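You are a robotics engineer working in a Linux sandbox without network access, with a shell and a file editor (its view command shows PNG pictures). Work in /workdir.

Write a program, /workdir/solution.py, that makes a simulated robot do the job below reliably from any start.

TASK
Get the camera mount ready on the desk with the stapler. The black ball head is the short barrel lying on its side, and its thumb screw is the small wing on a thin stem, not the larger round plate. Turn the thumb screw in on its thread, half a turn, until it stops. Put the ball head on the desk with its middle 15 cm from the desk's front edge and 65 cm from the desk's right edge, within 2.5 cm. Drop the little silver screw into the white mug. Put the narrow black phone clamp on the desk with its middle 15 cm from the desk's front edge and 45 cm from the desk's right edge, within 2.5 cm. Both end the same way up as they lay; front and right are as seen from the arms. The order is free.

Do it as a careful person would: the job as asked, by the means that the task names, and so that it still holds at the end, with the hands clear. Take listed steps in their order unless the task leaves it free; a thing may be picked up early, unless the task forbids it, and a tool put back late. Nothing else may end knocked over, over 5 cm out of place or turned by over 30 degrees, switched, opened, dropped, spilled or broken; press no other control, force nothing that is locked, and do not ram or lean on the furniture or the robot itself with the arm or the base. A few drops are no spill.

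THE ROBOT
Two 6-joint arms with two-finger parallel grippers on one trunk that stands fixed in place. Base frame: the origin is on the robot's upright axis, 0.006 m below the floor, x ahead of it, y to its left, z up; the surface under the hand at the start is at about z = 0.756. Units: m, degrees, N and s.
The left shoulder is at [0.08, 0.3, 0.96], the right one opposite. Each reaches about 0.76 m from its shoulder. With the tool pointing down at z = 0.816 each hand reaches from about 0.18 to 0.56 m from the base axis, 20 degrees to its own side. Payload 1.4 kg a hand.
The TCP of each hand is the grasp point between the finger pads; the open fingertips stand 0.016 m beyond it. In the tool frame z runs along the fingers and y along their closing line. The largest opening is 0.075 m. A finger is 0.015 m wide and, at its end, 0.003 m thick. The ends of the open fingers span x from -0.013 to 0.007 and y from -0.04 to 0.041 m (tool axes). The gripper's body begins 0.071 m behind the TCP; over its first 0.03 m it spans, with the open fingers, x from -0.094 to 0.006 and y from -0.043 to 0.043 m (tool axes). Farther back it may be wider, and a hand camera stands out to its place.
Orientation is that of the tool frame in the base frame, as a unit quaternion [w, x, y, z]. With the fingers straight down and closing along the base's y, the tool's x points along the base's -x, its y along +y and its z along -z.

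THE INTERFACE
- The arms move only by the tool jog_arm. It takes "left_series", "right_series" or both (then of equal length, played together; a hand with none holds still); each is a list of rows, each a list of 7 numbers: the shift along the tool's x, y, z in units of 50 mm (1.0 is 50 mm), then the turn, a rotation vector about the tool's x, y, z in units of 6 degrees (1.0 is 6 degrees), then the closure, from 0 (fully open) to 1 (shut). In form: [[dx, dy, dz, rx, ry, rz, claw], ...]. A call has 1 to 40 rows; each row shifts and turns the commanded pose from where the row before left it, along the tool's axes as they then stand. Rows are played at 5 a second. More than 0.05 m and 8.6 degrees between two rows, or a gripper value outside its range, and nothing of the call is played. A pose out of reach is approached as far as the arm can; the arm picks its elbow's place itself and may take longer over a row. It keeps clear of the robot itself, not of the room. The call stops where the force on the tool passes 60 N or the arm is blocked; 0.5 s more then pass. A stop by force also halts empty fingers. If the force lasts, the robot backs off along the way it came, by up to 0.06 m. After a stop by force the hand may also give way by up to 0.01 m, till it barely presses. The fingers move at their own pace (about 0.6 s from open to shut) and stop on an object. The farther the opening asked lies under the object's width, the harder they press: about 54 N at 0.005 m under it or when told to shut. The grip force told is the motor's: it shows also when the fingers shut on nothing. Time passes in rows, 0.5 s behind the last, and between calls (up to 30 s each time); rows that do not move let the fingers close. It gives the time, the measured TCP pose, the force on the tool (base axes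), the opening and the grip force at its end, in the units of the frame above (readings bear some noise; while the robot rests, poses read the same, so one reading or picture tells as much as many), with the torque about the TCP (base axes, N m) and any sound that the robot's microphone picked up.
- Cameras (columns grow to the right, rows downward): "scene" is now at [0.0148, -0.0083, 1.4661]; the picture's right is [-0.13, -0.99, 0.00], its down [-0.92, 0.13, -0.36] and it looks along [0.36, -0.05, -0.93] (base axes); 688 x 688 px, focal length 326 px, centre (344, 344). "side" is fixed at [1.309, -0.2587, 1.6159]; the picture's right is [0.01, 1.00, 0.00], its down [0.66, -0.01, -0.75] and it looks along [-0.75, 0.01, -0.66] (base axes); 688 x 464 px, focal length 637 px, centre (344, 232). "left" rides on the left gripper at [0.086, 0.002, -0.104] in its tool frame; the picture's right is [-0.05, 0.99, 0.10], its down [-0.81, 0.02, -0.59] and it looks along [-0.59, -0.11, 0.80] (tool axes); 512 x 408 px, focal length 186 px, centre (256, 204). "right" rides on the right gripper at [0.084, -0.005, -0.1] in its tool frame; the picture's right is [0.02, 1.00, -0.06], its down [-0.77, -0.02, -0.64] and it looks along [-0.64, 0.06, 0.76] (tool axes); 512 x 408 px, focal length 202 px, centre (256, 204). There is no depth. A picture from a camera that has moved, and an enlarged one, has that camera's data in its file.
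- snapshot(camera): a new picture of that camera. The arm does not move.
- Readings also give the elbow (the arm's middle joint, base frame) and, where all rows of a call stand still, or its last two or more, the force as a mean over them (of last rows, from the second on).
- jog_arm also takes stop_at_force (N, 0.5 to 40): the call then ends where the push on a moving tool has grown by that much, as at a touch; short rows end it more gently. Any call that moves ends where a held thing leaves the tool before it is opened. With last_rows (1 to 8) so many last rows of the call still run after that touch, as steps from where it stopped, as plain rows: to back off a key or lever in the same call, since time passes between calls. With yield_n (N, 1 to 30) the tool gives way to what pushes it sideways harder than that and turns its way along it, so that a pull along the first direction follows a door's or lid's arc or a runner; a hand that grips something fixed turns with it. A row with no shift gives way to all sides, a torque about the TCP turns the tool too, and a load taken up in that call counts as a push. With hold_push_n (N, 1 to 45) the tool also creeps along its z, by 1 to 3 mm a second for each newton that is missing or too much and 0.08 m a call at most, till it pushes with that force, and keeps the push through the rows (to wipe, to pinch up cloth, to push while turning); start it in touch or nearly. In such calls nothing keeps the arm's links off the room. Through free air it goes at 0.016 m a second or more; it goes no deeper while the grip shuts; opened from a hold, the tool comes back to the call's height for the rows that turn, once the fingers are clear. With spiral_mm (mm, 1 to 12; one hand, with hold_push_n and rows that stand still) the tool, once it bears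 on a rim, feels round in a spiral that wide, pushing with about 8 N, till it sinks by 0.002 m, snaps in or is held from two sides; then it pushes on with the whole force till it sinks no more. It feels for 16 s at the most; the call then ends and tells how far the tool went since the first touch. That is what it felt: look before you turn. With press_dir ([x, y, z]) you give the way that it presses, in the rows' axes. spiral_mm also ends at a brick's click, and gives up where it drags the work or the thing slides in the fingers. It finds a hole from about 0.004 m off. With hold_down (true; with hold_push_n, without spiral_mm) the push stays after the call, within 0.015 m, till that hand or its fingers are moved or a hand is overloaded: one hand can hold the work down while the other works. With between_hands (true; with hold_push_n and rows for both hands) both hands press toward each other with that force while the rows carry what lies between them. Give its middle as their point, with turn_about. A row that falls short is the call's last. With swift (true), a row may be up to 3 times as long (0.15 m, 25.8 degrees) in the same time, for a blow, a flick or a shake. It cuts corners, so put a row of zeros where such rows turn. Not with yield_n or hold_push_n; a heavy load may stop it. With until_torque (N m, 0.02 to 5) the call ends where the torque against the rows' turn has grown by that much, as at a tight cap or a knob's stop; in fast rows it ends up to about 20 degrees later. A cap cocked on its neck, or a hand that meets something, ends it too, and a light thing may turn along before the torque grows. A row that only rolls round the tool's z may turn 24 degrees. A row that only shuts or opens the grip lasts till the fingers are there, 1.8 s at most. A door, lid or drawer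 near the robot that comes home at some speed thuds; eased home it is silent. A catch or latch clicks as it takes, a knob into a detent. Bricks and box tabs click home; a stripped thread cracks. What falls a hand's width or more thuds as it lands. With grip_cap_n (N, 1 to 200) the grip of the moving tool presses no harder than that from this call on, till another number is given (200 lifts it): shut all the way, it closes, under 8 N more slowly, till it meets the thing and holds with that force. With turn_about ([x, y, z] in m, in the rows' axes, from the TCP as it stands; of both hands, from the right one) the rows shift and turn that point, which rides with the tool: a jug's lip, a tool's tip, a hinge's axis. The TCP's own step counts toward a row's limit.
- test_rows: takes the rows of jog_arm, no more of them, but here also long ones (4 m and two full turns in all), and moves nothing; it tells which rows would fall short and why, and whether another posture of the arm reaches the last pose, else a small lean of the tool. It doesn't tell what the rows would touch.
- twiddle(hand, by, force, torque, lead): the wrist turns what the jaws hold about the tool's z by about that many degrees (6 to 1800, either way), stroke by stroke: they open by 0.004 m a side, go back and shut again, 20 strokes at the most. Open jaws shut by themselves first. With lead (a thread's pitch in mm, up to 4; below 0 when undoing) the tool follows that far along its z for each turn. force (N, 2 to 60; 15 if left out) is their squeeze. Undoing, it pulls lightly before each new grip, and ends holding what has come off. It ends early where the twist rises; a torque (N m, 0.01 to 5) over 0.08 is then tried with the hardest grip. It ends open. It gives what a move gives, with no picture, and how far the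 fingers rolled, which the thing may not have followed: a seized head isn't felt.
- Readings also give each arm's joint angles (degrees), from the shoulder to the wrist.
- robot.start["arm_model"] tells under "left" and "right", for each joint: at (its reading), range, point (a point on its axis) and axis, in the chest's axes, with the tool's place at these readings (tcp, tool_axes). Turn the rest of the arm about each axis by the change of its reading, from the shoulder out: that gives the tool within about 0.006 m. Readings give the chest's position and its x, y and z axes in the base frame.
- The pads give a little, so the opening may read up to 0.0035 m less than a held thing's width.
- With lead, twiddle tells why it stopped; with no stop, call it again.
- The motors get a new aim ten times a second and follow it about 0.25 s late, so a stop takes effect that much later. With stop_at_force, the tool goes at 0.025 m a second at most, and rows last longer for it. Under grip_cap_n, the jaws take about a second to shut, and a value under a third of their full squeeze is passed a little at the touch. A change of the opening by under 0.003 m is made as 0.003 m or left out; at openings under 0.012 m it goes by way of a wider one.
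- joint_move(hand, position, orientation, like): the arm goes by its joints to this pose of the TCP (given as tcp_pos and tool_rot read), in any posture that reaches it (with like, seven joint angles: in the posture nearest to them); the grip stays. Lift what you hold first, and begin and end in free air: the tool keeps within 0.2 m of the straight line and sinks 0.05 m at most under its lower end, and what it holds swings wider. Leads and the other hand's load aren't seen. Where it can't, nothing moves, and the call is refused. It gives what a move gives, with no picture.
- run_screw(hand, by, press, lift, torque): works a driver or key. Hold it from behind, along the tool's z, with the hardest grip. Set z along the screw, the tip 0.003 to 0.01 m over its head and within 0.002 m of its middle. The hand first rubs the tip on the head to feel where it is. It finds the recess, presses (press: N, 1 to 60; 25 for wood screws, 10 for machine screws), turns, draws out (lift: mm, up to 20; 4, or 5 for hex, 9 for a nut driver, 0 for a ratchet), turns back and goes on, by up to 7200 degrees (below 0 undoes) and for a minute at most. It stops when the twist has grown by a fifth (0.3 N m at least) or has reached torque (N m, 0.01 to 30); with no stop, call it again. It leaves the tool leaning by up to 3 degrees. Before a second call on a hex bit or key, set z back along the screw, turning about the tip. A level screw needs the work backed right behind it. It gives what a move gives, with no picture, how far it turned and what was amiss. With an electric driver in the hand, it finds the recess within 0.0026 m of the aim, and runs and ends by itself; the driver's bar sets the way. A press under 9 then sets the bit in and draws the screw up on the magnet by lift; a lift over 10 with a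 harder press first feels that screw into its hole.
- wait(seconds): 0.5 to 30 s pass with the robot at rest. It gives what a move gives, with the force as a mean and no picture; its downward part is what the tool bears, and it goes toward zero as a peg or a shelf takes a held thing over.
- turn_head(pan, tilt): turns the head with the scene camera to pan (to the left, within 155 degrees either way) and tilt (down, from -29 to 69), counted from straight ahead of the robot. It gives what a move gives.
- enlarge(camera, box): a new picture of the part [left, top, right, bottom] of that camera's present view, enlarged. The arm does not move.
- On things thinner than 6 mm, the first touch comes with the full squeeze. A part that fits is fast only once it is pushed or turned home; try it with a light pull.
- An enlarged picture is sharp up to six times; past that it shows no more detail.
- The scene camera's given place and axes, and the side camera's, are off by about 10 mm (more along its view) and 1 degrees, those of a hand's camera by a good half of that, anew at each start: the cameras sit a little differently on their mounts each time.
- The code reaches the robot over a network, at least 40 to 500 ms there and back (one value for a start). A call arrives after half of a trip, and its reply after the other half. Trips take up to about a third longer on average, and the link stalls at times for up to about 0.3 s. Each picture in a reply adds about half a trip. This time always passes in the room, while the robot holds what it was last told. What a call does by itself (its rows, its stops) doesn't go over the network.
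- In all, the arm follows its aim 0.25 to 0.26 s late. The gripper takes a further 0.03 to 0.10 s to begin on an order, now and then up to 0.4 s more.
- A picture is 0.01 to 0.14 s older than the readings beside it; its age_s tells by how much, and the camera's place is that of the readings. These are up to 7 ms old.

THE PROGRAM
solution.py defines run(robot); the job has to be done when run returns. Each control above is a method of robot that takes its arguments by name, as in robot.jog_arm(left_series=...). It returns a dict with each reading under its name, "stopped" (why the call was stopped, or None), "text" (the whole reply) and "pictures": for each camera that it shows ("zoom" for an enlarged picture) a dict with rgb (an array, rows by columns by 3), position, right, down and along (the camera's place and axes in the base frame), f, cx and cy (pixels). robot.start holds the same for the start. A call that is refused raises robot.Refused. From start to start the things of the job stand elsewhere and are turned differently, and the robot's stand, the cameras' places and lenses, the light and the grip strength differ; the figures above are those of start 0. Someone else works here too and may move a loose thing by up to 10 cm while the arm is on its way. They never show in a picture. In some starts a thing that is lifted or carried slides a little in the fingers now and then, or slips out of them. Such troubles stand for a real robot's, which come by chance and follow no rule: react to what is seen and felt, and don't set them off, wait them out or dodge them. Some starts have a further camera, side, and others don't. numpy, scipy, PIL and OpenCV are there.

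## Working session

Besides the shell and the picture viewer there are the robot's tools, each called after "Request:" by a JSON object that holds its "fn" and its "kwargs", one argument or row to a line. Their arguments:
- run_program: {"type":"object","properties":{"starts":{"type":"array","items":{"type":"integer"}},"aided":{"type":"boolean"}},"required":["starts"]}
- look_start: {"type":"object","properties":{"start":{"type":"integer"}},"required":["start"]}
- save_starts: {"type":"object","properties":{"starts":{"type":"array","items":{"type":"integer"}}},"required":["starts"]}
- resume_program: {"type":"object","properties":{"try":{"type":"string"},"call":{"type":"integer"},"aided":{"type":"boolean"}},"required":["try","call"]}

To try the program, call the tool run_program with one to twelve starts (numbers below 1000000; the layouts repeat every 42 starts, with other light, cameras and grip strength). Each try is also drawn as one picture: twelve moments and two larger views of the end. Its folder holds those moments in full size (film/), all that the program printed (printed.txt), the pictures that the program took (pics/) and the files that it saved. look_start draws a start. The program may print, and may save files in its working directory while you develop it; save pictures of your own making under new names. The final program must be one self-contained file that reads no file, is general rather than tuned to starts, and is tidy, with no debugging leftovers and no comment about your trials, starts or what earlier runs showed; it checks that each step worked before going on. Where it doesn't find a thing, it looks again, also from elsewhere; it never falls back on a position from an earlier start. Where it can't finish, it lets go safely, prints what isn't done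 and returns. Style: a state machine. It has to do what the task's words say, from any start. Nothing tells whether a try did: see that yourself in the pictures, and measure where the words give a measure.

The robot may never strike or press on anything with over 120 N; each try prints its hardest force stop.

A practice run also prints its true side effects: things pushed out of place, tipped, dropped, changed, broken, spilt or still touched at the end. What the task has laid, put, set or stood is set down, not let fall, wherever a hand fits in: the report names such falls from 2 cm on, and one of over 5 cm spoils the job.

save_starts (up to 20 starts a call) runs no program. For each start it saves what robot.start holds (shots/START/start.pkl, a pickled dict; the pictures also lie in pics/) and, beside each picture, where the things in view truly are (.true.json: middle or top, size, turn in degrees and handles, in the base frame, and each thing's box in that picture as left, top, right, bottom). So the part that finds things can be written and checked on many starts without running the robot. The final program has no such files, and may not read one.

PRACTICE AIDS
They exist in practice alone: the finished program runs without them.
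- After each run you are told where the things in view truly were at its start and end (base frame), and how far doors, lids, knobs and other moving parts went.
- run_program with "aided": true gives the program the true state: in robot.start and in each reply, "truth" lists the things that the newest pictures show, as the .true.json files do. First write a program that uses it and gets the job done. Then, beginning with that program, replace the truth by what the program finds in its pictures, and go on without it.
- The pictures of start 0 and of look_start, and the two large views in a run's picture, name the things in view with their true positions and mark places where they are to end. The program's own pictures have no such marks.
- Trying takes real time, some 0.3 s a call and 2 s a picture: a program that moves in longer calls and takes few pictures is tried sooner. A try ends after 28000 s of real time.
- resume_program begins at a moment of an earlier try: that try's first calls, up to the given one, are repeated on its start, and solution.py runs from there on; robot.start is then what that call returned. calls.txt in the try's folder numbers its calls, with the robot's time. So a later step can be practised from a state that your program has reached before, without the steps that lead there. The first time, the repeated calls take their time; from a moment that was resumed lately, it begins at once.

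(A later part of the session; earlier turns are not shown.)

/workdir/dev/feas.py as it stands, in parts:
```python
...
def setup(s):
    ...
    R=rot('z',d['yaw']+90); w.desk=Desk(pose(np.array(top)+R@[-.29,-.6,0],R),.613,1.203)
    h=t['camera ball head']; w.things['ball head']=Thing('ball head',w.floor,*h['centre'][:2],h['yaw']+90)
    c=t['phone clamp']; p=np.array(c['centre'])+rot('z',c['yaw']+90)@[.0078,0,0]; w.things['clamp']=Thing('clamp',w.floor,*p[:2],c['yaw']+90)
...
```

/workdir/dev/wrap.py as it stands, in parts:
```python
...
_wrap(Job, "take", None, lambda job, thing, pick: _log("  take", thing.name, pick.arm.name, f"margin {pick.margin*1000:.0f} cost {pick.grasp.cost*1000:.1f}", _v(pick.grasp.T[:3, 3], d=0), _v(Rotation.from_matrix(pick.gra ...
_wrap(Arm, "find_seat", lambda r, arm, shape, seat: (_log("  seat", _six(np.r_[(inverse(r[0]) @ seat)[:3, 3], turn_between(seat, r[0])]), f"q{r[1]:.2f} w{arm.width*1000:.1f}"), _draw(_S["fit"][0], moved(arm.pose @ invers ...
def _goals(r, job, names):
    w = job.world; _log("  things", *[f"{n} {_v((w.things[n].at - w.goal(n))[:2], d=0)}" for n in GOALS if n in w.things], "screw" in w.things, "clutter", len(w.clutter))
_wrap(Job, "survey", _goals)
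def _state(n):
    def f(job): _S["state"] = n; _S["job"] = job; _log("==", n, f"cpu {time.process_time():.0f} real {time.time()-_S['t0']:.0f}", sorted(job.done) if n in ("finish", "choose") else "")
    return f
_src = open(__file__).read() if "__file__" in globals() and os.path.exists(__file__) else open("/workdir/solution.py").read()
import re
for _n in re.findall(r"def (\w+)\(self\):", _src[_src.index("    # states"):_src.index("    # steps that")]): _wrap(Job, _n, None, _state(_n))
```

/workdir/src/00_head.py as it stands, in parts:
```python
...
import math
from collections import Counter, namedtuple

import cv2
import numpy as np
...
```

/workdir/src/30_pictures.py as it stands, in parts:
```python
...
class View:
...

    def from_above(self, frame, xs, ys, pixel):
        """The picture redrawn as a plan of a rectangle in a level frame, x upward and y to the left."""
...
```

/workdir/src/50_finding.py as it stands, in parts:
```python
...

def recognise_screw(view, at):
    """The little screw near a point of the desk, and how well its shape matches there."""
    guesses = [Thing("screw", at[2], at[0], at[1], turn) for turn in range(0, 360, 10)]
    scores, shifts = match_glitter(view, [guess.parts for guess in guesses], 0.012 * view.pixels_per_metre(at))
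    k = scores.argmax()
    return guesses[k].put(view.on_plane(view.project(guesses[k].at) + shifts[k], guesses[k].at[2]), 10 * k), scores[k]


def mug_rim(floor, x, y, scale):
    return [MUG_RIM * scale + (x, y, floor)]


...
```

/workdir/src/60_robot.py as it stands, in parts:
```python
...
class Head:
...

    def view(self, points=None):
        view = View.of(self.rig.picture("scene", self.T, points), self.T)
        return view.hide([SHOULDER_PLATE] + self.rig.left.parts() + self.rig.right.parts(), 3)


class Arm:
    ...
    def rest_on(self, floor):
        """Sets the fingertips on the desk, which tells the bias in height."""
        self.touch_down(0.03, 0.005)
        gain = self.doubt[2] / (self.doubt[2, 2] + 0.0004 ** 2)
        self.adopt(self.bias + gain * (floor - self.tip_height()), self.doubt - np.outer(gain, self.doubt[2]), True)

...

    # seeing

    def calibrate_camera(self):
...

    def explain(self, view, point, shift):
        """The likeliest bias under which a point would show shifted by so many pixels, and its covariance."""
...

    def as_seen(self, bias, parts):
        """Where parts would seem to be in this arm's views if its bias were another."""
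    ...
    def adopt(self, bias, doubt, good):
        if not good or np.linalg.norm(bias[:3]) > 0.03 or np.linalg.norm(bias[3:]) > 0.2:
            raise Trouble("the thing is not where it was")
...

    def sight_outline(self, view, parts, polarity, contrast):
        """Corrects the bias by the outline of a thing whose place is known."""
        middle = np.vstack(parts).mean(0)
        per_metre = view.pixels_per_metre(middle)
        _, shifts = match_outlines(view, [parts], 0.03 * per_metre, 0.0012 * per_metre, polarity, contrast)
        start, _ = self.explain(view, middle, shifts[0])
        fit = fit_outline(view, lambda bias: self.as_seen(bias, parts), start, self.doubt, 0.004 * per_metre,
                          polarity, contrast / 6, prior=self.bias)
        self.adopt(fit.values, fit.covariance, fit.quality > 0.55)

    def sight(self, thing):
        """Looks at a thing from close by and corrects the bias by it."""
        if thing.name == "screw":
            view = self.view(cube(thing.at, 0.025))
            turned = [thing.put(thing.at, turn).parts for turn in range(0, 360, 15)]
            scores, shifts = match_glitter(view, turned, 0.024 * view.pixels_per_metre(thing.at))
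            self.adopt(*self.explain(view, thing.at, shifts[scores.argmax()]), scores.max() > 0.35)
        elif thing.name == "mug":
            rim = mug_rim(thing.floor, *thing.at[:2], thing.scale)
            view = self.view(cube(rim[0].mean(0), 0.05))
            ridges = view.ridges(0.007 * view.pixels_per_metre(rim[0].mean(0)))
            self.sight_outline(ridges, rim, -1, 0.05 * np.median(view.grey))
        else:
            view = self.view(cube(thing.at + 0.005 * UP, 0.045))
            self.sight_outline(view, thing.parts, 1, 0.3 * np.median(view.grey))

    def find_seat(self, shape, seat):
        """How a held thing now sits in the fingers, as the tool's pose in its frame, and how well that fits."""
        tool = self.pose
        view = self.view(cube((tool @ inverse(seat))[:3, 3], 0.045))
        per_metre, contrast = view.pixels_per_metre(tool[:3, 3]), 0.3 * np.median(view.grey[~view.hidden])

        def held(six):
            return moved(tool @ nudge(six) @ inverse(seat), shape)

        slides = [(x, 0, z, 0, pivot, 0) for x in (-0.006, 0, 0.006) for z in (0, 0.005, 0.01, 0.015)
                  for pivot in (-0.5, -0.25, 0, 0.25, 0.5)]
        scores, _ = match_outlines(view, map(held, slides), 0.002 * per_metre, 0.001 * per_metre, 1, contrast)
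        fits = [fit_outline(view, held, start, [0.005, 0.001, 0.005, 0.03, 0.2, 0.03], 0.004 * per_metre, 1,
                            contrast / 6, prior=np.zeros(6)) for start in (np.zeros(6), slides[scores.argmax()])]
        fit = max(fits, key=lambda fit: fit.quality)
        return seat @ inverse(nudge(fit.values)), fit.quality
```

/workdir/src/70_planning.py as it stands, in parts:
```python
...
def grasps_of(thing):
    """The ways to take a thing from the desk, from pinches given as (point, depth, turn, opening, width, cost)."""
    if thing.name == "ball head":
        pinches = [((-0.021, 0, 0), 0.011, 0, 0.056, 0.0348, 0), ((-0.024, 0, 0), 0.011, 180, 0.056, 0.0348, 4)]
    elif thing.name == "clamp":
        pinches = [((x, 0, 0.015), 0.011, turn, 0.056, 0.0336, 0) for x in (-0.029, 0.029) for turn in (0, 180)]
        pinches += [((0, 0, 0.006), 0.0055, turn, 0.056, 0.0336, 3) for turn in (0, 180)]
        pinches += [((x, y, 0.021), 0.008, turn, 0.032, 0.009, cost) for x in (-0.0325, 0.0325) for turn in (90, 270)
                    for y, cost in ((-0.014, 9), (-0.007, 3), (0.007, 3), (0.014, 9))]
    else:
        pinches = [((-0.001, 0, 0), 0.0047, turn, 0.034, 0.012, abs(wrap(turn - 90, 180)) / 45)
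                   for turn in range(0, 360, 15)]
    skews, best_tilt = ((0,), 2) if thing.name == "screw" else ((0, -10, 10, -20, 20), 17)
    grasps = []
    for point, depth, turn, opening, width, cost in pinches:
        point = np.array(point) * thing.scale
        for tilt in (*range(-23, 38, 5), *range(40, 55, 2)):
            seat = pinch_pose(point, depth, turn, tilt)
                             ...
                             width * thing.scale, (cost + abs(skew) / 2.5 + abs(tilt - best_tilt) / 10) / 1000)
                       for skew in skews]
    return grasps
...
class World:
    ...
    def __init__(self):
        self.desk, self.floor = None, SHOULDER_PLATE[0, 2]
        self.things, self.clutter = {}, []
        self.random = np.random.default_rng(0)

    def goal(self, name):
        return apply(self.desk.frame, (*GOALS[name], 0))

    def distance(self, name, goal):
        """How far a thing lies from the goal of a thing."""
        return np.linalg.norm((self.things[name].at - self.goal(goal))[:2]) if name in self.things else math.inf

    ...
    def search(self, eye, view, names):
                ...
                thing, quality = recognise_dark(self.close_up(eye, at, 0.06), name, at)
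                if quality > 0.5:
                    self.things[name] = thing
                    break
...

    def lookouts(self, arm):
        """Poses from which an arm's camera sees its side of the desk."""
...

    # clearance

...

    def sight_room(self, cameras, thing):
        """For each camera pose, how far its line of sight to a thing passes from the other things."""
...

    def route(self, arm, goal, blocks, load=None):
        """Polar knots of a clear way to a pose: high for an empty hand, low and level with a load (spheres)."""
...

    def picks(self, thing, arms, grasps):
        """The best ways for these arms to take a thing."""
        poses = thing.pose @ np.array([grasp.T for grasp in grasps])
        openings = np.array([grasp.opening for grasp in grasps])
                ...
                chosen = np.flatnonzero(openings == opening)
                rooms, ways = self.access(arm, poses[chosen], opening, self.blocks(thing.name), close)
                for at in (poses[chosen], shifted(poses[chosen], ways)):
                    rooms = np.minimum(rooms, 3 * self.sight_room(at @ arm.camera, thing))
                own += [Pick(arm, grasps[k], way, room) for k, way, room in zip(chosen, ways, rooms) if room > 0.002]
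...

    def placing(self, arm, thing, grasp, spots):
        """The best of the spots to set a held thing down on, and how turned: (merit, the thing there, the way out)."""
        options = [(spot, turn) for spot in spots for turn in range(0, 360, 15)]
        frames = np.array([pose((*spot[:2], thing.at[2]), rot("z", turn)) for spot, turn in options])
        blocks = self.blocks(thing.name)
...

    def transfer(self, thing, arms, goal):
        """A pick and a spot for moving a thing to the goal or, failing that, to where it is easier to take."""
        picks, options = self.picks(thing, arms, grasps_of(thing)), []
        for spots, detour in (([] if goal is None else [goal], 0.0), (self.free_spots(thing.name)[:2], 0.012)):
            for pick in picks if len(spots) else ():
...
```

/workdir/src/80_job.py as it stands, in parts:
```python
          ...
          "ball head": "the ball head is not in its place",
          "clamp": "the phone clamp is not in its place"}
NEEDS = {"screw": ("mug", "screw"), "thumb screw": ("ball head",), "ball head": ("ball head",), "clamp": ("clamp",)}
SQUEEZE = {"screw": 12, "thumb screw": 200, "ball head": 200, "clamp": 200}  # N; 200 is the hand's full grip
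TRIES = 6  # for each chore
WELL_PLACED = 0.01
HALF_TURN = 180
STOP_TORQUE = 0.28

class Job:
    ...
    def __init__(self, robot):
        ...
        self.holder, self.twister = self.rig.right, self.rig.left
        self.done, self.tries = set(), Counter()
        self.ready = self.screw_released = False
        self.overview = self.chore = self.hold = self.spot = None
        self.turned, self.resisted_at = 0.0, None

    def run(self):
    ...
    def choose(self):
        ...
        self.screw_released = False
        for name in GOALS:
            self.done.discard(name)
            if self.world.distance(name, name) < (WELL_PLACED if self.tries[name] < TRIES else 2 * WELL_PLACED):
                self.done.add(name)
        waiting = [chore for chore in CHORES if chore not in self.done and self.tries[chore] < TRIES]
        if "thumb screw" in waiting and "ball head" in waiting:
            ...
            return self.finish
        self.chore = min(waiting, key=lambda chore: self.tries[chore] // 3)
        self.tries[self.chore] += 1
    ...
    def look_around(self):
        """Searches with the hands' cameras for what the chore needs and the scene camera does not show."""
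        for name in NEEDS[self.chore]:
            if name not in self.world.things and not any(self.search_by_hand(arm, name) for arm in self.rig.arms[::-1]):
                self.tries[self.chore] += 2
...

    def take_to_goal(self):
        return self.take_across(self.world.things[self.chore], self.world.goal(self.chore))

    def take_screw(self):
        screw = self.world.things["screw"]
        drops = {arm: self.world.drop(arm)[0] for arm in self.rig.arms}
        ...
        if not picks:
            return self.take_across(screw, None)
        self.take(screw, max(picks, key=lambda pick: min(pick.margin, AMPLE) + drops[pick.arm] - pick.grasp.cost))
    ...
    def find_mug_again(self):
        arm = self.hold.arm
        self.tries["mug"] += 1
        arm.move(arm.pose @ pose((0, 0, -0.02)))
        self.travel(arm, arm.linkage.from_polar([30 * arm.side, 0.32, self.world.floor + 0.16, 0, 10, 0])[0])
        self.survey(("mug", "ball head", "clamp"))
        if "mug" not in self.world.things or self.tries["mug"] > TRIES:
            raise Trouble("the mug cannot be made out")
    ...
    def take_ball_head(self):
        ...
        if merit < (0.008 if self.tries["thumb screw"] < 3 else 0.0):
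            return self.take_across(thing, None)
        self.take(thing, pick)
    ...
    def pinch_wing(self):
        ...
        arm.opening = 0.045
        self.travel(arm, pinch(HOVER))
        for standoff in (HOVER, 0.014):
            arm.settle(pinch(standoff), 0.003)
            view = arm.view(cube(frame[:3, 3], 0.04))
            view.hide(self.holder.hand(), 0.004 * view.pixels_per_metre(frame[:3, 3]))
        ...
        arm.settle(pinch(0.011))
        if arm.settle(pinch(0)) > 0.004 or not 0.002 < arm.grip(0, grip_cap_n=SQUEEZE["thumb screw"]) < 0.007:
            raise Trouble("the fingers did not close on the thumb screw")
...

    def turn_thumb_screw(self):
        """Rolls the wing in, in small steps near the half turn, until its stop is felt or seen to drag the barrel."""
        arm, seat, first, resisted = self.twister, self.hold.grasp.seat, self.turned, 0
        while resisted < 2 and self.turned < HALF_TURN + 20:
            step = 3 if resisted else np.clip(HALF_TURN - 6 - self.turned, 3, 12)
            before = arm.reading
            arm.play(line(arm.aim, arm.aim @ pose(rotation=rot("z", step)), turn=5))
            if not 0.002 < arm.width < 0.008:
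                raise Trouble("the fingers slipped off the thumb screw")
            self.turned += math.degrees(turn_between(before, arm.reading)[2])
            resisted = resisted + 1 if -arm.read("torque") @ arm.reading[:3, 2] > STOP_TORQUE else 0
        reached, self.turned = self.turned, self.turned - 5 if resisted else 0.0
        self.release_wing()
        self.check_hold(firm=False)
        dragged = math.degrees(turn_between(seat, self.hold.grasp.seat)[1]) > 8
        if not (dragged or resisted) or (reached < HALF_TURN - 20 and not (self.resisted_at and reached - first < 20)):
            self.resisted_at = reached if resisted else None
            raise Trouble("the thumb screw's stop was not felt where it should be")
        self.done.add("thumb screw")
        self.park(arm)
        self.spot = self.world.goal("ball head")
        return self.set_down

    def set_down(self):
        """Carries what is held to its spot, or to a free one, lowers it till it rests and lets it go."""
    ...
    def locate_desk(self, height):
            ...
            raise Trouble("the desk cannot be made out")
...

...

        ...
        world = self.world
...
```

```bash
cd /workdir && r=runs/013_start; ls ${r}32/fits | sed -n 1,40p | tr '\n' ' ' | cut -c1-330; grep "dark clamp" ${r}32/trace.txt | head -3 | cut -c12-; python dev/grid.py 4 380 ${r}32/fits/110* ${r}32/fits/079* ${r}32/fits/312* $(ls ${r}32/fits/*clam* | head -1) $(ls ${r}20/fits/*clam* | tail -1) $(ls ${r}30/fits/*clam* | tail -1) $(ls ${r}22/fits/*sight* | sed -n 3p) ${r}22/fits/110*
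```

```text
007_mug.jpg 008_ball.jpg 009_clam.jpg 010_clam.jpg 011_screw.jpg 026_fingers.jpg 042_fingers.jpg 046_mug.jpg 047_ball.jpg 048_clam.jpg 049_clam.jpg 050_screw.jpg 052_screw.jpg 061_screw.jpg 067_sight.jpg 075_mug.jpg 076_ball.jpg 077_clam.jpg 078_clam.jpg 079_screw.jpg 081_mug.jpg 082_ball.jpg 083_clam.jpg 084_clam.jpg 085_screw.
  dark clamp [751 26 748] turn 5 s1.001 bend 0 q0.32
  dark clamp [764 231 748] turn 86 s1.003 bend 0 q0.04
  dark clamp [753 26 745] turn 5 s1.001 bend 0 q0.31
```

View /tmp/m.png

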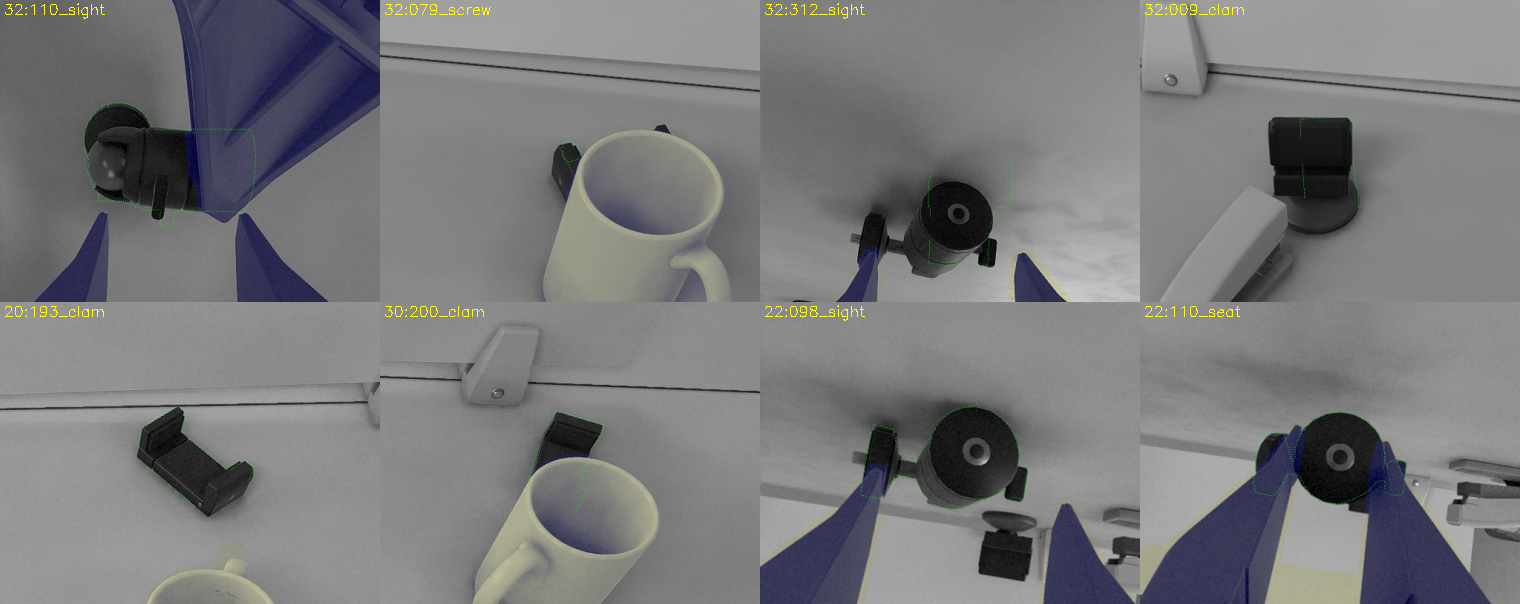

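```bash
cd /workdir && python - <<'E'
exec(open('dev/sub.py').read())
def between(path, a, b, new):
    s=open(path).read(); i=s.index(a); j=s.index(b,i); open(path,'w').write(s[:i]+new+s[j:])
open('dev/sub.py','a').write('''def between(path, a, b, new):
    s=open(path).read(); i=s.index(a); j=s.index(b,i); open(path,'w').write(s[:i]+new+s[j:])
''')
sub(V,'''    def from_above(self''','''    def only_near(self, point, radius):
        pixels = np.dstack(np.meshgrid(*map(np.arange, self.size)))
        self.hidden |= np.linalg.norm(self.on_plane(pixels, point[2]) - point, axis=2) > radius
        return self

    def from_above(self''')
between(F,'def recognise_screw(','def mug_rim(','''def recognise_screw(view, at):
    """The little screw near a point of the desk, and how well its shape and its silver shade match there."""
    guesses = [Thing("screw", at[2], at[0], at[1], turn) for turn in range(0, 360, 10)]
    scores, shifts = match_glitter(view, [guess.parts for guess in guesses], 0.012 * view.pixels_per_metre(at))
    best = guesses[scores.argmax()]
    screw = best.put(view.on_plane(view.project(best.at) + shifts[scores.argmax()], best.at[2]), best.turn)
    black = np.mean(view.smooth[silhouette(view, screw.parts, 1)] < 0.35 * np.median(view.grey))
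    return screw, scores.max() * (1 - black)


''')
between(R,'    def explain(self','    def as_seen(','''    def fade(self):
        """Lets what is known of the bias fade with the way that the arm has come since it was measured."""
        distance, angle = gap(self.sighted_from, self.reading)
        self.sighted_from = self.reading
        kept = math.exp(-(0.1 + distance / 0.4 + angle / 120) ** 2)
        self.doubt = kept * self.doubt + (1 - kept) * np.diag(self.BIAS_SPREAD ** 2)

    def explain(self, view, point, shift):
        """The likeliest bias under which a point would show shifted by so many pixels, and its covariance."""
        J = np.array([view.project(self.as_seen(self.bias + step, [point])[0]) - view.project(point)
                      for step in 1e-5 * np.eye(6)]).T / 1e-5
        noise = np.eye(2) * (0.0007 * view.pixels_per_metre(point)) ** 2
        gain = self.doubt @ J.T @ np.linalg.inv(J @ self.doubt @ J.T + noise)
        return self.bias + gain @ shift, self.doubt - gain @ J @ self.doubt

''')
sub(R,'''    def view(self, points=None):
        T = self.pose @ self.camera
''','''    def view(self, points=None):
        self.fade()
        T = self.pose @ self.camera
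''')
sub(R,'''        self.touch_down(0.03, 0.005)
''','''        self.touch_down(0.03, 0.005)
        self.fade()
''')
sub(R,'np.linalg.norm(bias[3:]) > 0.2:','np.linalg.norm(bias[3:]) > 0.3:')
between(R,'    def sight_outline(self','    def sight(self','''    def sight_outline(self, view, parts, polarity, contrast):
        """Corrects the bias by the outline of a thing whose place is known."""
        middle = np.vstack(parts).mean(0)
        ray, per_metre = unit(middle - view.eye), view.pixels_per_metre(middle)
        changes = [np.r_[np.cross(roll * ray, self.pose[:3, 3] - middle) + nearer * ray, roll * ray]
                   for roll in (0, -0.07, 0.07, -0.14, 0.14, -0.21, 0.21) for nearer in (0, -0.012, 0.012)]
        scores, shifts = match_outlines(view, [self.as_seen(self.bias + change, parts) for change in changes],
                                        0.016 * per_metre + 0.1 * view.f, 0.0012 * per_metre, polarity, contrast)
        starts = [self.explain(view, middle, shifts[k])[0] + changes[k] for k in (0, *np.argsort(-scores)[:3])]
        fits = [fit_outline(view, lambda bias: self.as_seen(bias, parts), start, self.doubt, 0.004 * per_metre,
                            polarity, contrast / 6, prior=self.bias) for start in starts]
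        fit = max(fits, key=lambda fit: fit.quality - 0.3 * np.linalg.norm(fit.values - self.bias))
        self.adopt(fit.values, fit.covariance, fit.quality > 0.65)

''')
sub(R,'''    def find_seat(self, shape, seat):
        """How a held thing now sits in the fingers, as the tool's pose in its frame, and how well that fits."""
        tool = self.pose
''','''    def find_seat(self, shape, grasp):
        """How a held thing now sits in the fingers, as the tool's pose in its frame, and how well that fits."""
        tool, seat = self.pose, grasp.seat
''')
between(R,'''        def held(six):''','''        fit = max(fits, key=lambda fit: fit.quality)
        return seat''','''        def held(six):
            return moved(tool @ nudge(six) @ inverse(seat), shape)

        skew = twist(np.eye(4), inverse(grasp.T) @ seat)
        spread = np.diag([0.005, 0.001, 0.005, 0.03, 0.2, 0.03]) ** 2 + np.outer(skew, skew)
        slides = [(x, 0, z, 0, pivot, 0) for x in (-0.006, 0, 0.006, 0.012) for z in (0, 0.005, 0.01, 0.015)
                  for pivot in (-0.5, -0.25, 0, 0.25, 0.5)]
        scores, _ = match_outlines(view, map(held, slides), 0.002 * per_metre, 0.001 * per_metre, 1, contrast)
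        fits = [fit_outline(view, held, start, spread, 0.004 * per_metre, 1, contrast / 6, prior=np.zeros(6))
                for start in (0 * skew, skew / 2, skew, slides[scores.argmax()])]
''')
sub(R,'''    # seeing
''','''    def pinch(self, force):
        """Shuts the fingers slowly, then squeezes; gives the width of what they hold."""
        self.grip(0, grip_cap_n=7)
        return self.grip(0, grip_cap_n=force)

    # seeing
''')
# planning
sub(P,'''    else:
        pinches = [((-0.001, 0, 0), 0.0047, turn, 0.034, 0.012, abs(wrap(turn - 90, 180)) / 45)
                   for turn in range(0, 360, 15)]
    skews, best_tilt = ((0,), 2) if thing.name == "screw" else ((0, -10, 10, -20, 20), 17)
    grasps = []
    for point, depth, turn, opening, width, cost in pinches:
''','''    elif thing.name == "mug":
        pinches = [(rot("z", around) @ (MUG_RADIUS - 0.003, 0, MUG_HEIGHT - 0.008), 0.012, around + side, 0.03, 0.006, 0, 0)
                   for around in range(45, 316, 15) for side in (-90, 90)]
    else:
        pinches = [((-0.001, 0, 0), 0.0047, turn, 0.034, 0.012, abs(wrap(turn - 90, 180)) / 45, 0)
                   for turn in range(0, 360, 15)]
    grasps, best_tilt = [], 2 if thing.name == "screw" else 17
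    for point, depth, turn, opening, width, cost, play in pinches:
''')
sub(P,'''0.056, 0.0348, 0), ((-0.024, 0, 0), 0.011, 180, 0.056, 0.0348, 4)]''','''0.056, 0.0348, 0, 20), ((-0.024, 0, 0), 0.011, 180, 0.056, 0.0348, 4, 20)]''')
sub(P,'0.056, 0.0336, 0)','0.056, 0.0336, 0, 20)')
sub(P,'0.056, 0.0336, 3)','0.056, 0.0336, 3, 10)')
sub(P,'0.032, 0.009, cost)','0.032, 0.009, cost, 40)')
sub(P,'for skew in skews]','for skew in range(-play, play + 1, 10)]')
sub(P,'(point, depth, turn, opening, width, cost)."""','(point, depth, turn, opening, width, cost, skew)."""')
between(P,'    def lookouts(self','    # clearance','''    def blind_spots(self, eye):
        """Points of the desk that an eye may miss: behind tall things, then all along the front and the middle."""
        tall = [*(self.things["mug"].blocks()[:1] if "mug" in self.things else ()), *self.clutter]
        spots = [np.r_[block.centre + 0.09 * unit(block.centre - eye[:2]), self.floor] for block in tall[:4]]
        return spots + list(apply(self.desk.frame, box((0.05, 0.28), np.arange(0.12, self.desk.width, 0.24), (0,))))

    def vantage(self, arm, point):
        """The best pose for an arm's camera to look at a point from: (merit, pose)."""
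        swing, reach = arm.linkage.polar(pose(point, DOWN))[:2]
        poses = arm.linkage.from_polar([
            (swing + aside, reach - short, self.floor + height, turn, tilt, 0) for aside in (-15, 0, 15)
            for short in (-0.08, 0, 0.06, 0.15) for height in (0.1, 0.17, 0.24) for turn in (-60, -30, 0, 30, 60)
            for tilt in (-15, 0, 15, 30, 45)])
        cameras, rooms = poses @ arm.camera, self.margins(arm, poses, FULL_OPENING, self.blocks())
        toward = point - cameras[:, :3, 3]
        in_view = np.sum(unit(toward) * (poses[:, :3, :3] @ (-0.24, 0, 0.97)), 1)
        merit = in_view + 10 * np.minimum(self.sight_room(cameras, point, self.blocks()), 0.02)
        merit = (merit - np.linalg.norm(toward, axis=1)) * (rooms > 0.02)
        return merit.max(), poses[merit.argmax()]

''')
between(P,'    def sight_room(self','    def route(','''    @staticmethod
    def sight_room(cameras, point, blocks):
        """For each camera pose, how far its line of sight to a point passes from the blocks."""
        points = point + np.linspace(0.1, 0.9, 12)[:, None, None] * (cameras[:, :3, 3] - point)
        return np.min([block.distance(points).min(0) for block in blocks], 0)

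''')
sub(P,'''    def picks(self, thing, arms, grasps):
        """The best ways for these arms to take a thing."""
''','''    def picks(self, thing, arms, grasps, *without):
        """The best ways for these arms to take a thing, were the things named not there."""
        blocks = self.blocks(thing.name, *without)
''')
sub(P,'opening, self.blocks(thing.name), close)','opening, blocks, close)')
sub(P,'self.sight_room(at @ arm.camera, thing))','self.sight_room(at @ arm.camera, thing.at, blocks))')
sub(P,'''                if quality > 0.5:
                    self.things[name] = thing''','''                if quality > 0.5 and all(np.linalg.norm(known.at - thing.at) > 0.04 for known in self.things.values()
                                         if known.name != "screw"):
                    self.things[name] = thing''')
sub(P,'''    def placing(self''','''    def spots_aside(self, thing, arm):
        """Points near the mug where it would be off the goals and out of an arm's way to a thing."""
        mug = self.things["mug"]
        spots = lathe(2, mug.at, [(0, radius) for radius in (0.08, 0.11, 0.14, 0.17, 0.2)], 18)
        keep_free = [Block.around(np.vstack([cube(thing.at, 0.04), cube(arm.linkage.base, 0.04)]))]
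        keep_free += [Block(self.goal(name), 0, (0, 0), self.floor, 0.04) for name in GOALS]
        room = np.min([block.beside(spots) for block in self.blocks("mug") + keep_free], 0)
        room = np.minimum(room, apply(inverse(self.desk.frame), spots)[:, :2].min(1))
        return spots[np.argsort(0.1 * np.linalg.norm(spots - mug.at, axis=1) - np.minimum(room, 0.11))[:5]]

    def placing(self''')
sub(P,'''        options = [(spot, turn) for spot in spots for turn in range(0, 360, 15)]
''','''        turns = [thing.turn] if thing.name == "mug" else range(0, 360, 15)
        options = [(spot, turn) for spot in spots for turn in turns]
''')
sub(P,'''    def transfer(self, thing, arms, goal):
        """A pick and a spot for moving a thing to the goal or, failing that, to where it is easier to take."""''','''    def transfer(self, thing, arms, wanted):
        """A pick and a spot for moving a thing to a wanted spot or, failing that, to where it is easier to take."""''')
sub(P,'(([] if goal is None else [goal], 0.0), (self','((wanted, 0.0), (self')
# job
sub(J,'''"clamp": "the phone clamp is not in its place"}''','''"clamp": "the phone clamp is not in its place",
          "mug": "the mug is not back where it stood"}''')
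sub(J,'''NEEDS = {"screw": ("mug", "screw"), "thumb screw": ("ball head",), "ball head": ("ball head",), "clamp": ("clamp",)}
SQUEEZE = {"screw": 12, "thumb screw": 200, "ball head": 200, "clamp": 200}  # N; 200 is the hand's full grip
''','''NEEDS = {"screw": ("mug", "screw"), "thumb screw": ("ball head",)}
LIGHT_GRIP, FULL_GRIP = 12, 200
''')
sub(J,'STOP_TORQUE = 0.28','STOP_TORQUE = 0.17  # beyond what the free thread takes')
sub(J,'in NEEDS[self.chore]:','in NEEDS.get(self.chore, [self.chore]):')
sub(J,'''not any(self.search_by_hand(arm, name) for arm in self.rig.arms[::-1]):''','''not self.search_by_hand(name):''')
sub(J,'''        self.done, self.tries = set(), Counter()
''','''        self.done, self.tries = {"mug"}, Counter()
''')
sub(J,'''        self.turned, self.resisted_at = 0.0, None
''','''        self.turned = 0.0
''')
sub(J,'''        for name in GOALS:
            self.done.discard(name)
            if self.world.distance(name, name) < (WELL_PLACED if self.tries[name] < TRIES else 2 * WELL_PLACED):
                self.done.add(name)
''','''        for name in self.world.goals:
            lenient = name in self.done or name == "mug" or self.tries[name] >= TRIES / 2
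            self.done.discard(name)
            if self.world.distance(name, name) < WELL_PLACED * (1.5 if lenient else 1):
                self.done.add(name)
''')
sub(J,'''self.chore = min(waiting, key=lambda chore: self.tries[chore] // 3)''','''self.chore = min(waiting, key=lambda chore: (chore == "mug", self.tries[chore] // 3))''')
sub(J,'''        self.world.desk, self.world.floor = desk, height
''','''        self.world.desk, self.world.floor = desk, height
        self.world.goals = {name: apply(desk.frame, (*place, 0)) for name, place in GOALS.items()}
''')
sub(P,'''    def goal(self, name):
        return apply(self.desk.frame, (*GOALS[name], 0))

''','')
sub(P,'self.things, self.clutter = {}, []','self.things, self.goals, self.clutter = {}, {}, []')
sub(P,'self.goal(goal)','self.goals[goal]')
sub(P,'self.goal(name)','self.goals[name]')
sub(W,'w.goal(n)','w.goals[n]')
sub(J,'self.world.goal("ball head")','self.world.goals["ball head"]')
between(J,'    def take_to_goal(self','    def take_screw(','''    def take_to_goal(self):
        thing = self.world.things[self.chore]
        return self.take_across(thing, [self.world.goals[thing.name]])

''')
sub(J,'self.take_across(screw, None)','self.take_across(screw, [])')
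sub(J,'self.take_across(thing, None)','self.take_across(thing, [])')
sub(J,'''        self.tries["mug"] += 1
''','''        self.tries["find mug"] += 1
''')
sub(J,'self.tries["mug"] > TRIES','self.tries["find mug"] > TRIES')
between(J,'    def take_across(self','    def take(self','''    def take_across(self, thing, spots):
        """Takes a thing to carry it to one of the spots; where the mug stands in the way, it takes the mug first."""
        world = self.world
        if "mug" in world.things and thing.name != "mug":
            grasps = grasps_of(thing)
            room = max((pick.margin for pick in world.picks(thing, self.rig.arms, grasps)), default=-1)
            free = max(world.picks(thing, self.rig.arms, grasps, "mug"), key=lambda pick: pick.margin, default=None)
            if free and room < min(0.008, free.margin - 0.004):
                world.goals.setdefault("mug", world.things["mug"].at)
                self.tries[self.chore] -= 0.5
                thing, spots = world.things["mug"], world.spots_aside(thing, free.arm)
        pick, self.spot = world.transfer(thing, self.rig.arms, spots)
        self.take(thing, pick)
        return self.set_down

''')
sub(J,'''or abs(arm.grip(0, grip_cap_n=SQUEEZE[thing.name]) - grasp.width) > 0.0065:''','''or not 0.5 * grasp.width < arm.pinch(force) < (grasp.width + grasp.opening) / 2:''')
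sub(J,'''        self.park(arm.other)
        arm.opening = FULL_OPENING if pick''','''        force = LIGHT_GRIP if thing.name == "screw" else FULL_GRIP
        self.park(arm.other)
        arm.opening = FULL_OPENING if pick''')
sub(J,'''arm.grip(0, grip_cap_n=SQUEEZE["thumb screw"])''','''arm.pinch(FULL_GRIP)''')
sub(J,'''        if thing.name == "screw":
            return
        seat, quality = arm.find_seat(thing.shape, grasp.seat)
        if quality > 0.55:
            self.hold = Hold(arm, thing, grasp._replace(seat=seat))
        if firm and (quality < 0.4 or gap(grasp.seat, seat)[0] > 0.008):''','''        if thing.name not in GOALS:
            return
        seat, quality = arm.find_seat(thing.shape, grasp)
        if quality > 0.55:
            self.hold = Hold(arm, thing, grasp._replace(T=seat, seat=seat))
        if firm and (quality < 0.4 or min(gap(T, seat)[0] for T in (grasp.T, grasp.seat)) > 0.008):''')
between(J,'    def search_by_hand(self','    def feel_desk(','''    def search_by_hand(self, name):
        """Looks for a thing at the scene camera's blind spots, and once more from close by where it shows."""
        things = self.world.things
        for spot in self.world.blind_spots(self.overview.eye):
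            self.look_at(spot, name)
            if name in things:
                from_afar = things.pop(name)
                self.look_at(from_afar.at, name)
                things.setdefault(name, from_afar)
                self.world.note_clutter(self.overview)
                return True
        return False

    def look_at(self, spot, name):
        world = self.world
        (merit, vantage), arm = max(((world.vantage(arm, spot), arm) for arm in self.rig.arms), key=lambda v: v[0][0])
        if merit < 0.6:
            return
        self.park(arm.other)
        arm.opening = FULL_OPENING
        self.travel(arm, vantage)
        for known in world.things.values():
            if known.name != "screw" and np.linalg.norm(known.at - spot) < 0.14:
                with suppress(Trouble):
                    arm.sight(known)
        world.search(arm, arm.view().only_near(spot, 0.2), [name])

''')
sub('src/00_head.py','''namedtuple
''','''namedtuple
from contextlib import suppress
''')
between(J,'    def turn_thumb_screw(self','''        self.done.add("thumb screw")''','''    def turn_thumb_screw(self):
        """Rolls the wing in, in small steps near the half turn, until its stop is felt or seen to drag the barrel."""
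        arm, seat = self.twister, self.hold.grasp.seat
        width, free, resisted, hard = arm.width, [0.1, 0.1], 0, False
        while not hard and resisted < (2 if self.turned > HALF_TURN + 3 else 6) and self.turned < HALF_TURN + 20:
            step = 3 if resisted else np.clip(HALF_TURN - 6 - self.turned, 3, 12)
            before = arm.reading
            arm.play(line(arm.aim, arm.aim @ pose(rotation=rot("z", step)), turn=5))
            if arm.width < 0.002:
                raise Trouble("the fingers slipped off the thumb screw")
            self.turned += math.degrees(turn_between(before, arm.reading)[2])
            torque = -arm.read("torque") @ arm.reading[:3, 2]
            excess = torque - np.median(free[-4:])
            hard = excess > 4 * STOP_TORQUE or arm.width > width + 0.002
            resisted = resisted + 1 if excess > STOP_TORQUE else 0
            if not resisted and self.turned < HALF_TURN - 5:
                free.append(torque)
        felt = hard or (resisted and self.turned > HALF_TURN)
        self.turned = self.turned - 8 if resisted else 0.0
        self.release_wing()
        self.check_hold(firm=False)
        if not felt and math.degrees(turn_between(seat, self.hold.grasp.seat)[1]) < 5:
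            raise Trouble("the thumb screw did not come to its stop")
''')
sub(J,'''        self.travel(arm, pinch(HOVER))
''','''        self.travel(arm, pinch(HOVER))
        arm.fade()
        arm.doubt = 2 * arm.doubt  # the holder's bias counts too
''')
sub(W,'lambda r, arm, shape, seat: (_log("  seat", _six(np.r_[(inverse(r[0]) @ seat)[:3, 3], turn_between(seat, r[0])])','lambda r, arm, shape, g: (_log("  seat", _six(np.r_[(inverse(r[0]) @ g.seat)[:3, 3], turn_between(g.seat, r[0])])')
sub(W,'''_wrap(Job, "survey", _goals)''','''_wrap(Job, "survey", _goals)
def _dump(job, *a):
    w = job.world
    pickle.dump(dict(desk=tuple(w.desk), floor=w.floor, goals=w.goals, things=[(t.name, t.floor, *t.at[:2], t.turn, t.scale, t.bend) for t in w.things.values()], clutter=[vars(b) for b in w.clutter],
                arms=[(a.bias, a.camera) for a in job.rig.arms], readings={k: v for k, v in job.rig.readings.items() if k != "pictures"}, head=job.head.T), open(f"fits/{_S['calls']:03d}_world.pkl", "wb"))
_wrap(Job, "look_around", lambda r, job: _dump(job))''')
E
cat >> dev/lib.py <<'E'
def world(f):
    d=pickle.load(open(f,'rb'))
    class Rb: start=dict(shot(0),**d['readings'])
    job=Job(Rb); w=job.world; w.desk=Desk(*d['desk']); w.floor=d['floor']; w.goals=d['goals']; w.things={t[0]:Thing(*t) for t in d['things']}; job.head.T=d['head']
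    for c in d['clutter']: b=Block((0,0),0,(0,0),0); vars(b).update(c); w.clutter.append(b)
    for a,(b,c) in zip(job.rig.arms,d['arms']): a.bias,a.camera=b,c
    return job
E
./build.sh; time python dev/feas.py 20 30 32 11 27; python - <<'E'
__name__='x'; exec(open('/workdir/dev/feas.py').read())
for s in (30,32):
    rig,w=setup(s); w.goals={n:apply(w.desk.frame,(*p,0)) for n,p in GOALS.items()}; w.things['ball head']=w.things['ball head'].put(w.goals['ball head'],45); del w.things['screw']
    t=time.time(); sp=w.spots_aside(w.things['clamp'],rig.right); p,spot=w.transfer(w.things['mug'],rig.arms,sp); print(s,w.things['mug'].at,spot,desc(p),time.time()-t)
    c=w.things.pop('clamp'); b=w.blind_spots(np.array([0,0,1.46])); print(b[0],[(round(m,2),a.linkage.polar(T).round(2)) for a in rig.arms for m,T in [w.vantage(a,b[0])]]); print([round(max(w.vantage(a,x)[0] for a in rig.arms),2) for x in b])
E
```

```text
1857 solution.py
20 clamp r 15 c11 w34 [-20 -48] | screw l 32 c0 w12 [-75  -2] drop 25
30 clamp r 16 c22 w9 [-130  -48] | screw r 29 c0 w12 [90 -2] drop 25
32 clamp r  5 c14 w9 [110 -50] | screw r 38 c1 w12 [120  -2] drop 25
11 clamp r 14 c6 w9 [-90 -50] drop 25
27 clamp r  9 c6 w9 [ 90 -52] | screw r 28 c1 w12 [90  8] drop 25
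30 [ 0.5353 -0.4117  0.741 ] [ 0.5648 -0.2443  0.741 ] r 38 c0 w6 [-120  -17] 0.5305957794189453
[ 0.6067 -0.4666  0.741 ] [(np.float64(0.0), array([-69.51,   1.02,   0.84, -60.  , -15.  ,   0.  ])), (np.float64(0.92), array([-16.95,   0.51,   0.91,  30.  ,  30.  ,   0.  ]))]
[np.float64(0.92), np.float64(1.01), np.float64(0.96), np.float64(0.97), np.float64(0.98), np.float64(1.0), np.float64(1.01), np.float64(1.01), np.float64(1.01), np.float64(1.01), np.float64(1.01)]
32 [ 0.6243 -0.2675  0.744 ] [ 0.5393 -0.1202  0.744 ] r 27 c1 w6 [165 -27] 0.5257472991943359
[ 0.707  -0.3029  0.744 ] [(np.float64(0.0), array([-57.97,   0.96,   0.84, -60.  , -15.  ,   0.  ])), (np.float64(0.9), array([-0.25,  0.59,  0.91, 30.  , 45.  , -0.  ]))]
[np.float64(0.9), np.float64(1.01), np.float64(1.0), np.float64(1.01), np.float64(1.01), np.float64(1.01), np.float64(1.01), np.float64(1.01), np.float64(1.01), np.float64(1.01), np.float64(1.01)]
real	0m4.058s
user	0m4.048s
sys	0m0.084s
```

```bash
cd /workdir && ls && wc -l src/*.py solution.py && cat build.sh
```

```text
__pycache__
build.sh
dev
pics
runs
shots
solution.py
src
start0
    11 src/00_head.py
   104 src/10_geometry.py
    93 src/20_shapes.py
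   197 src/30_pictures.py
   114 src/40_kinematics.py
   235 src/50_finding.py
   294 src/60_robot.py
   305 src/70_planning.py
   413 src/80_job.py
  1857 solution.py
  3623 total
#!/bin/bash
cd /workdir; cat src/*.py > solution.py; [ "$1" = final ] || cat dev/wrap.py >> solution.py; python -m py_compile solution.py && wc -l solution.py
```

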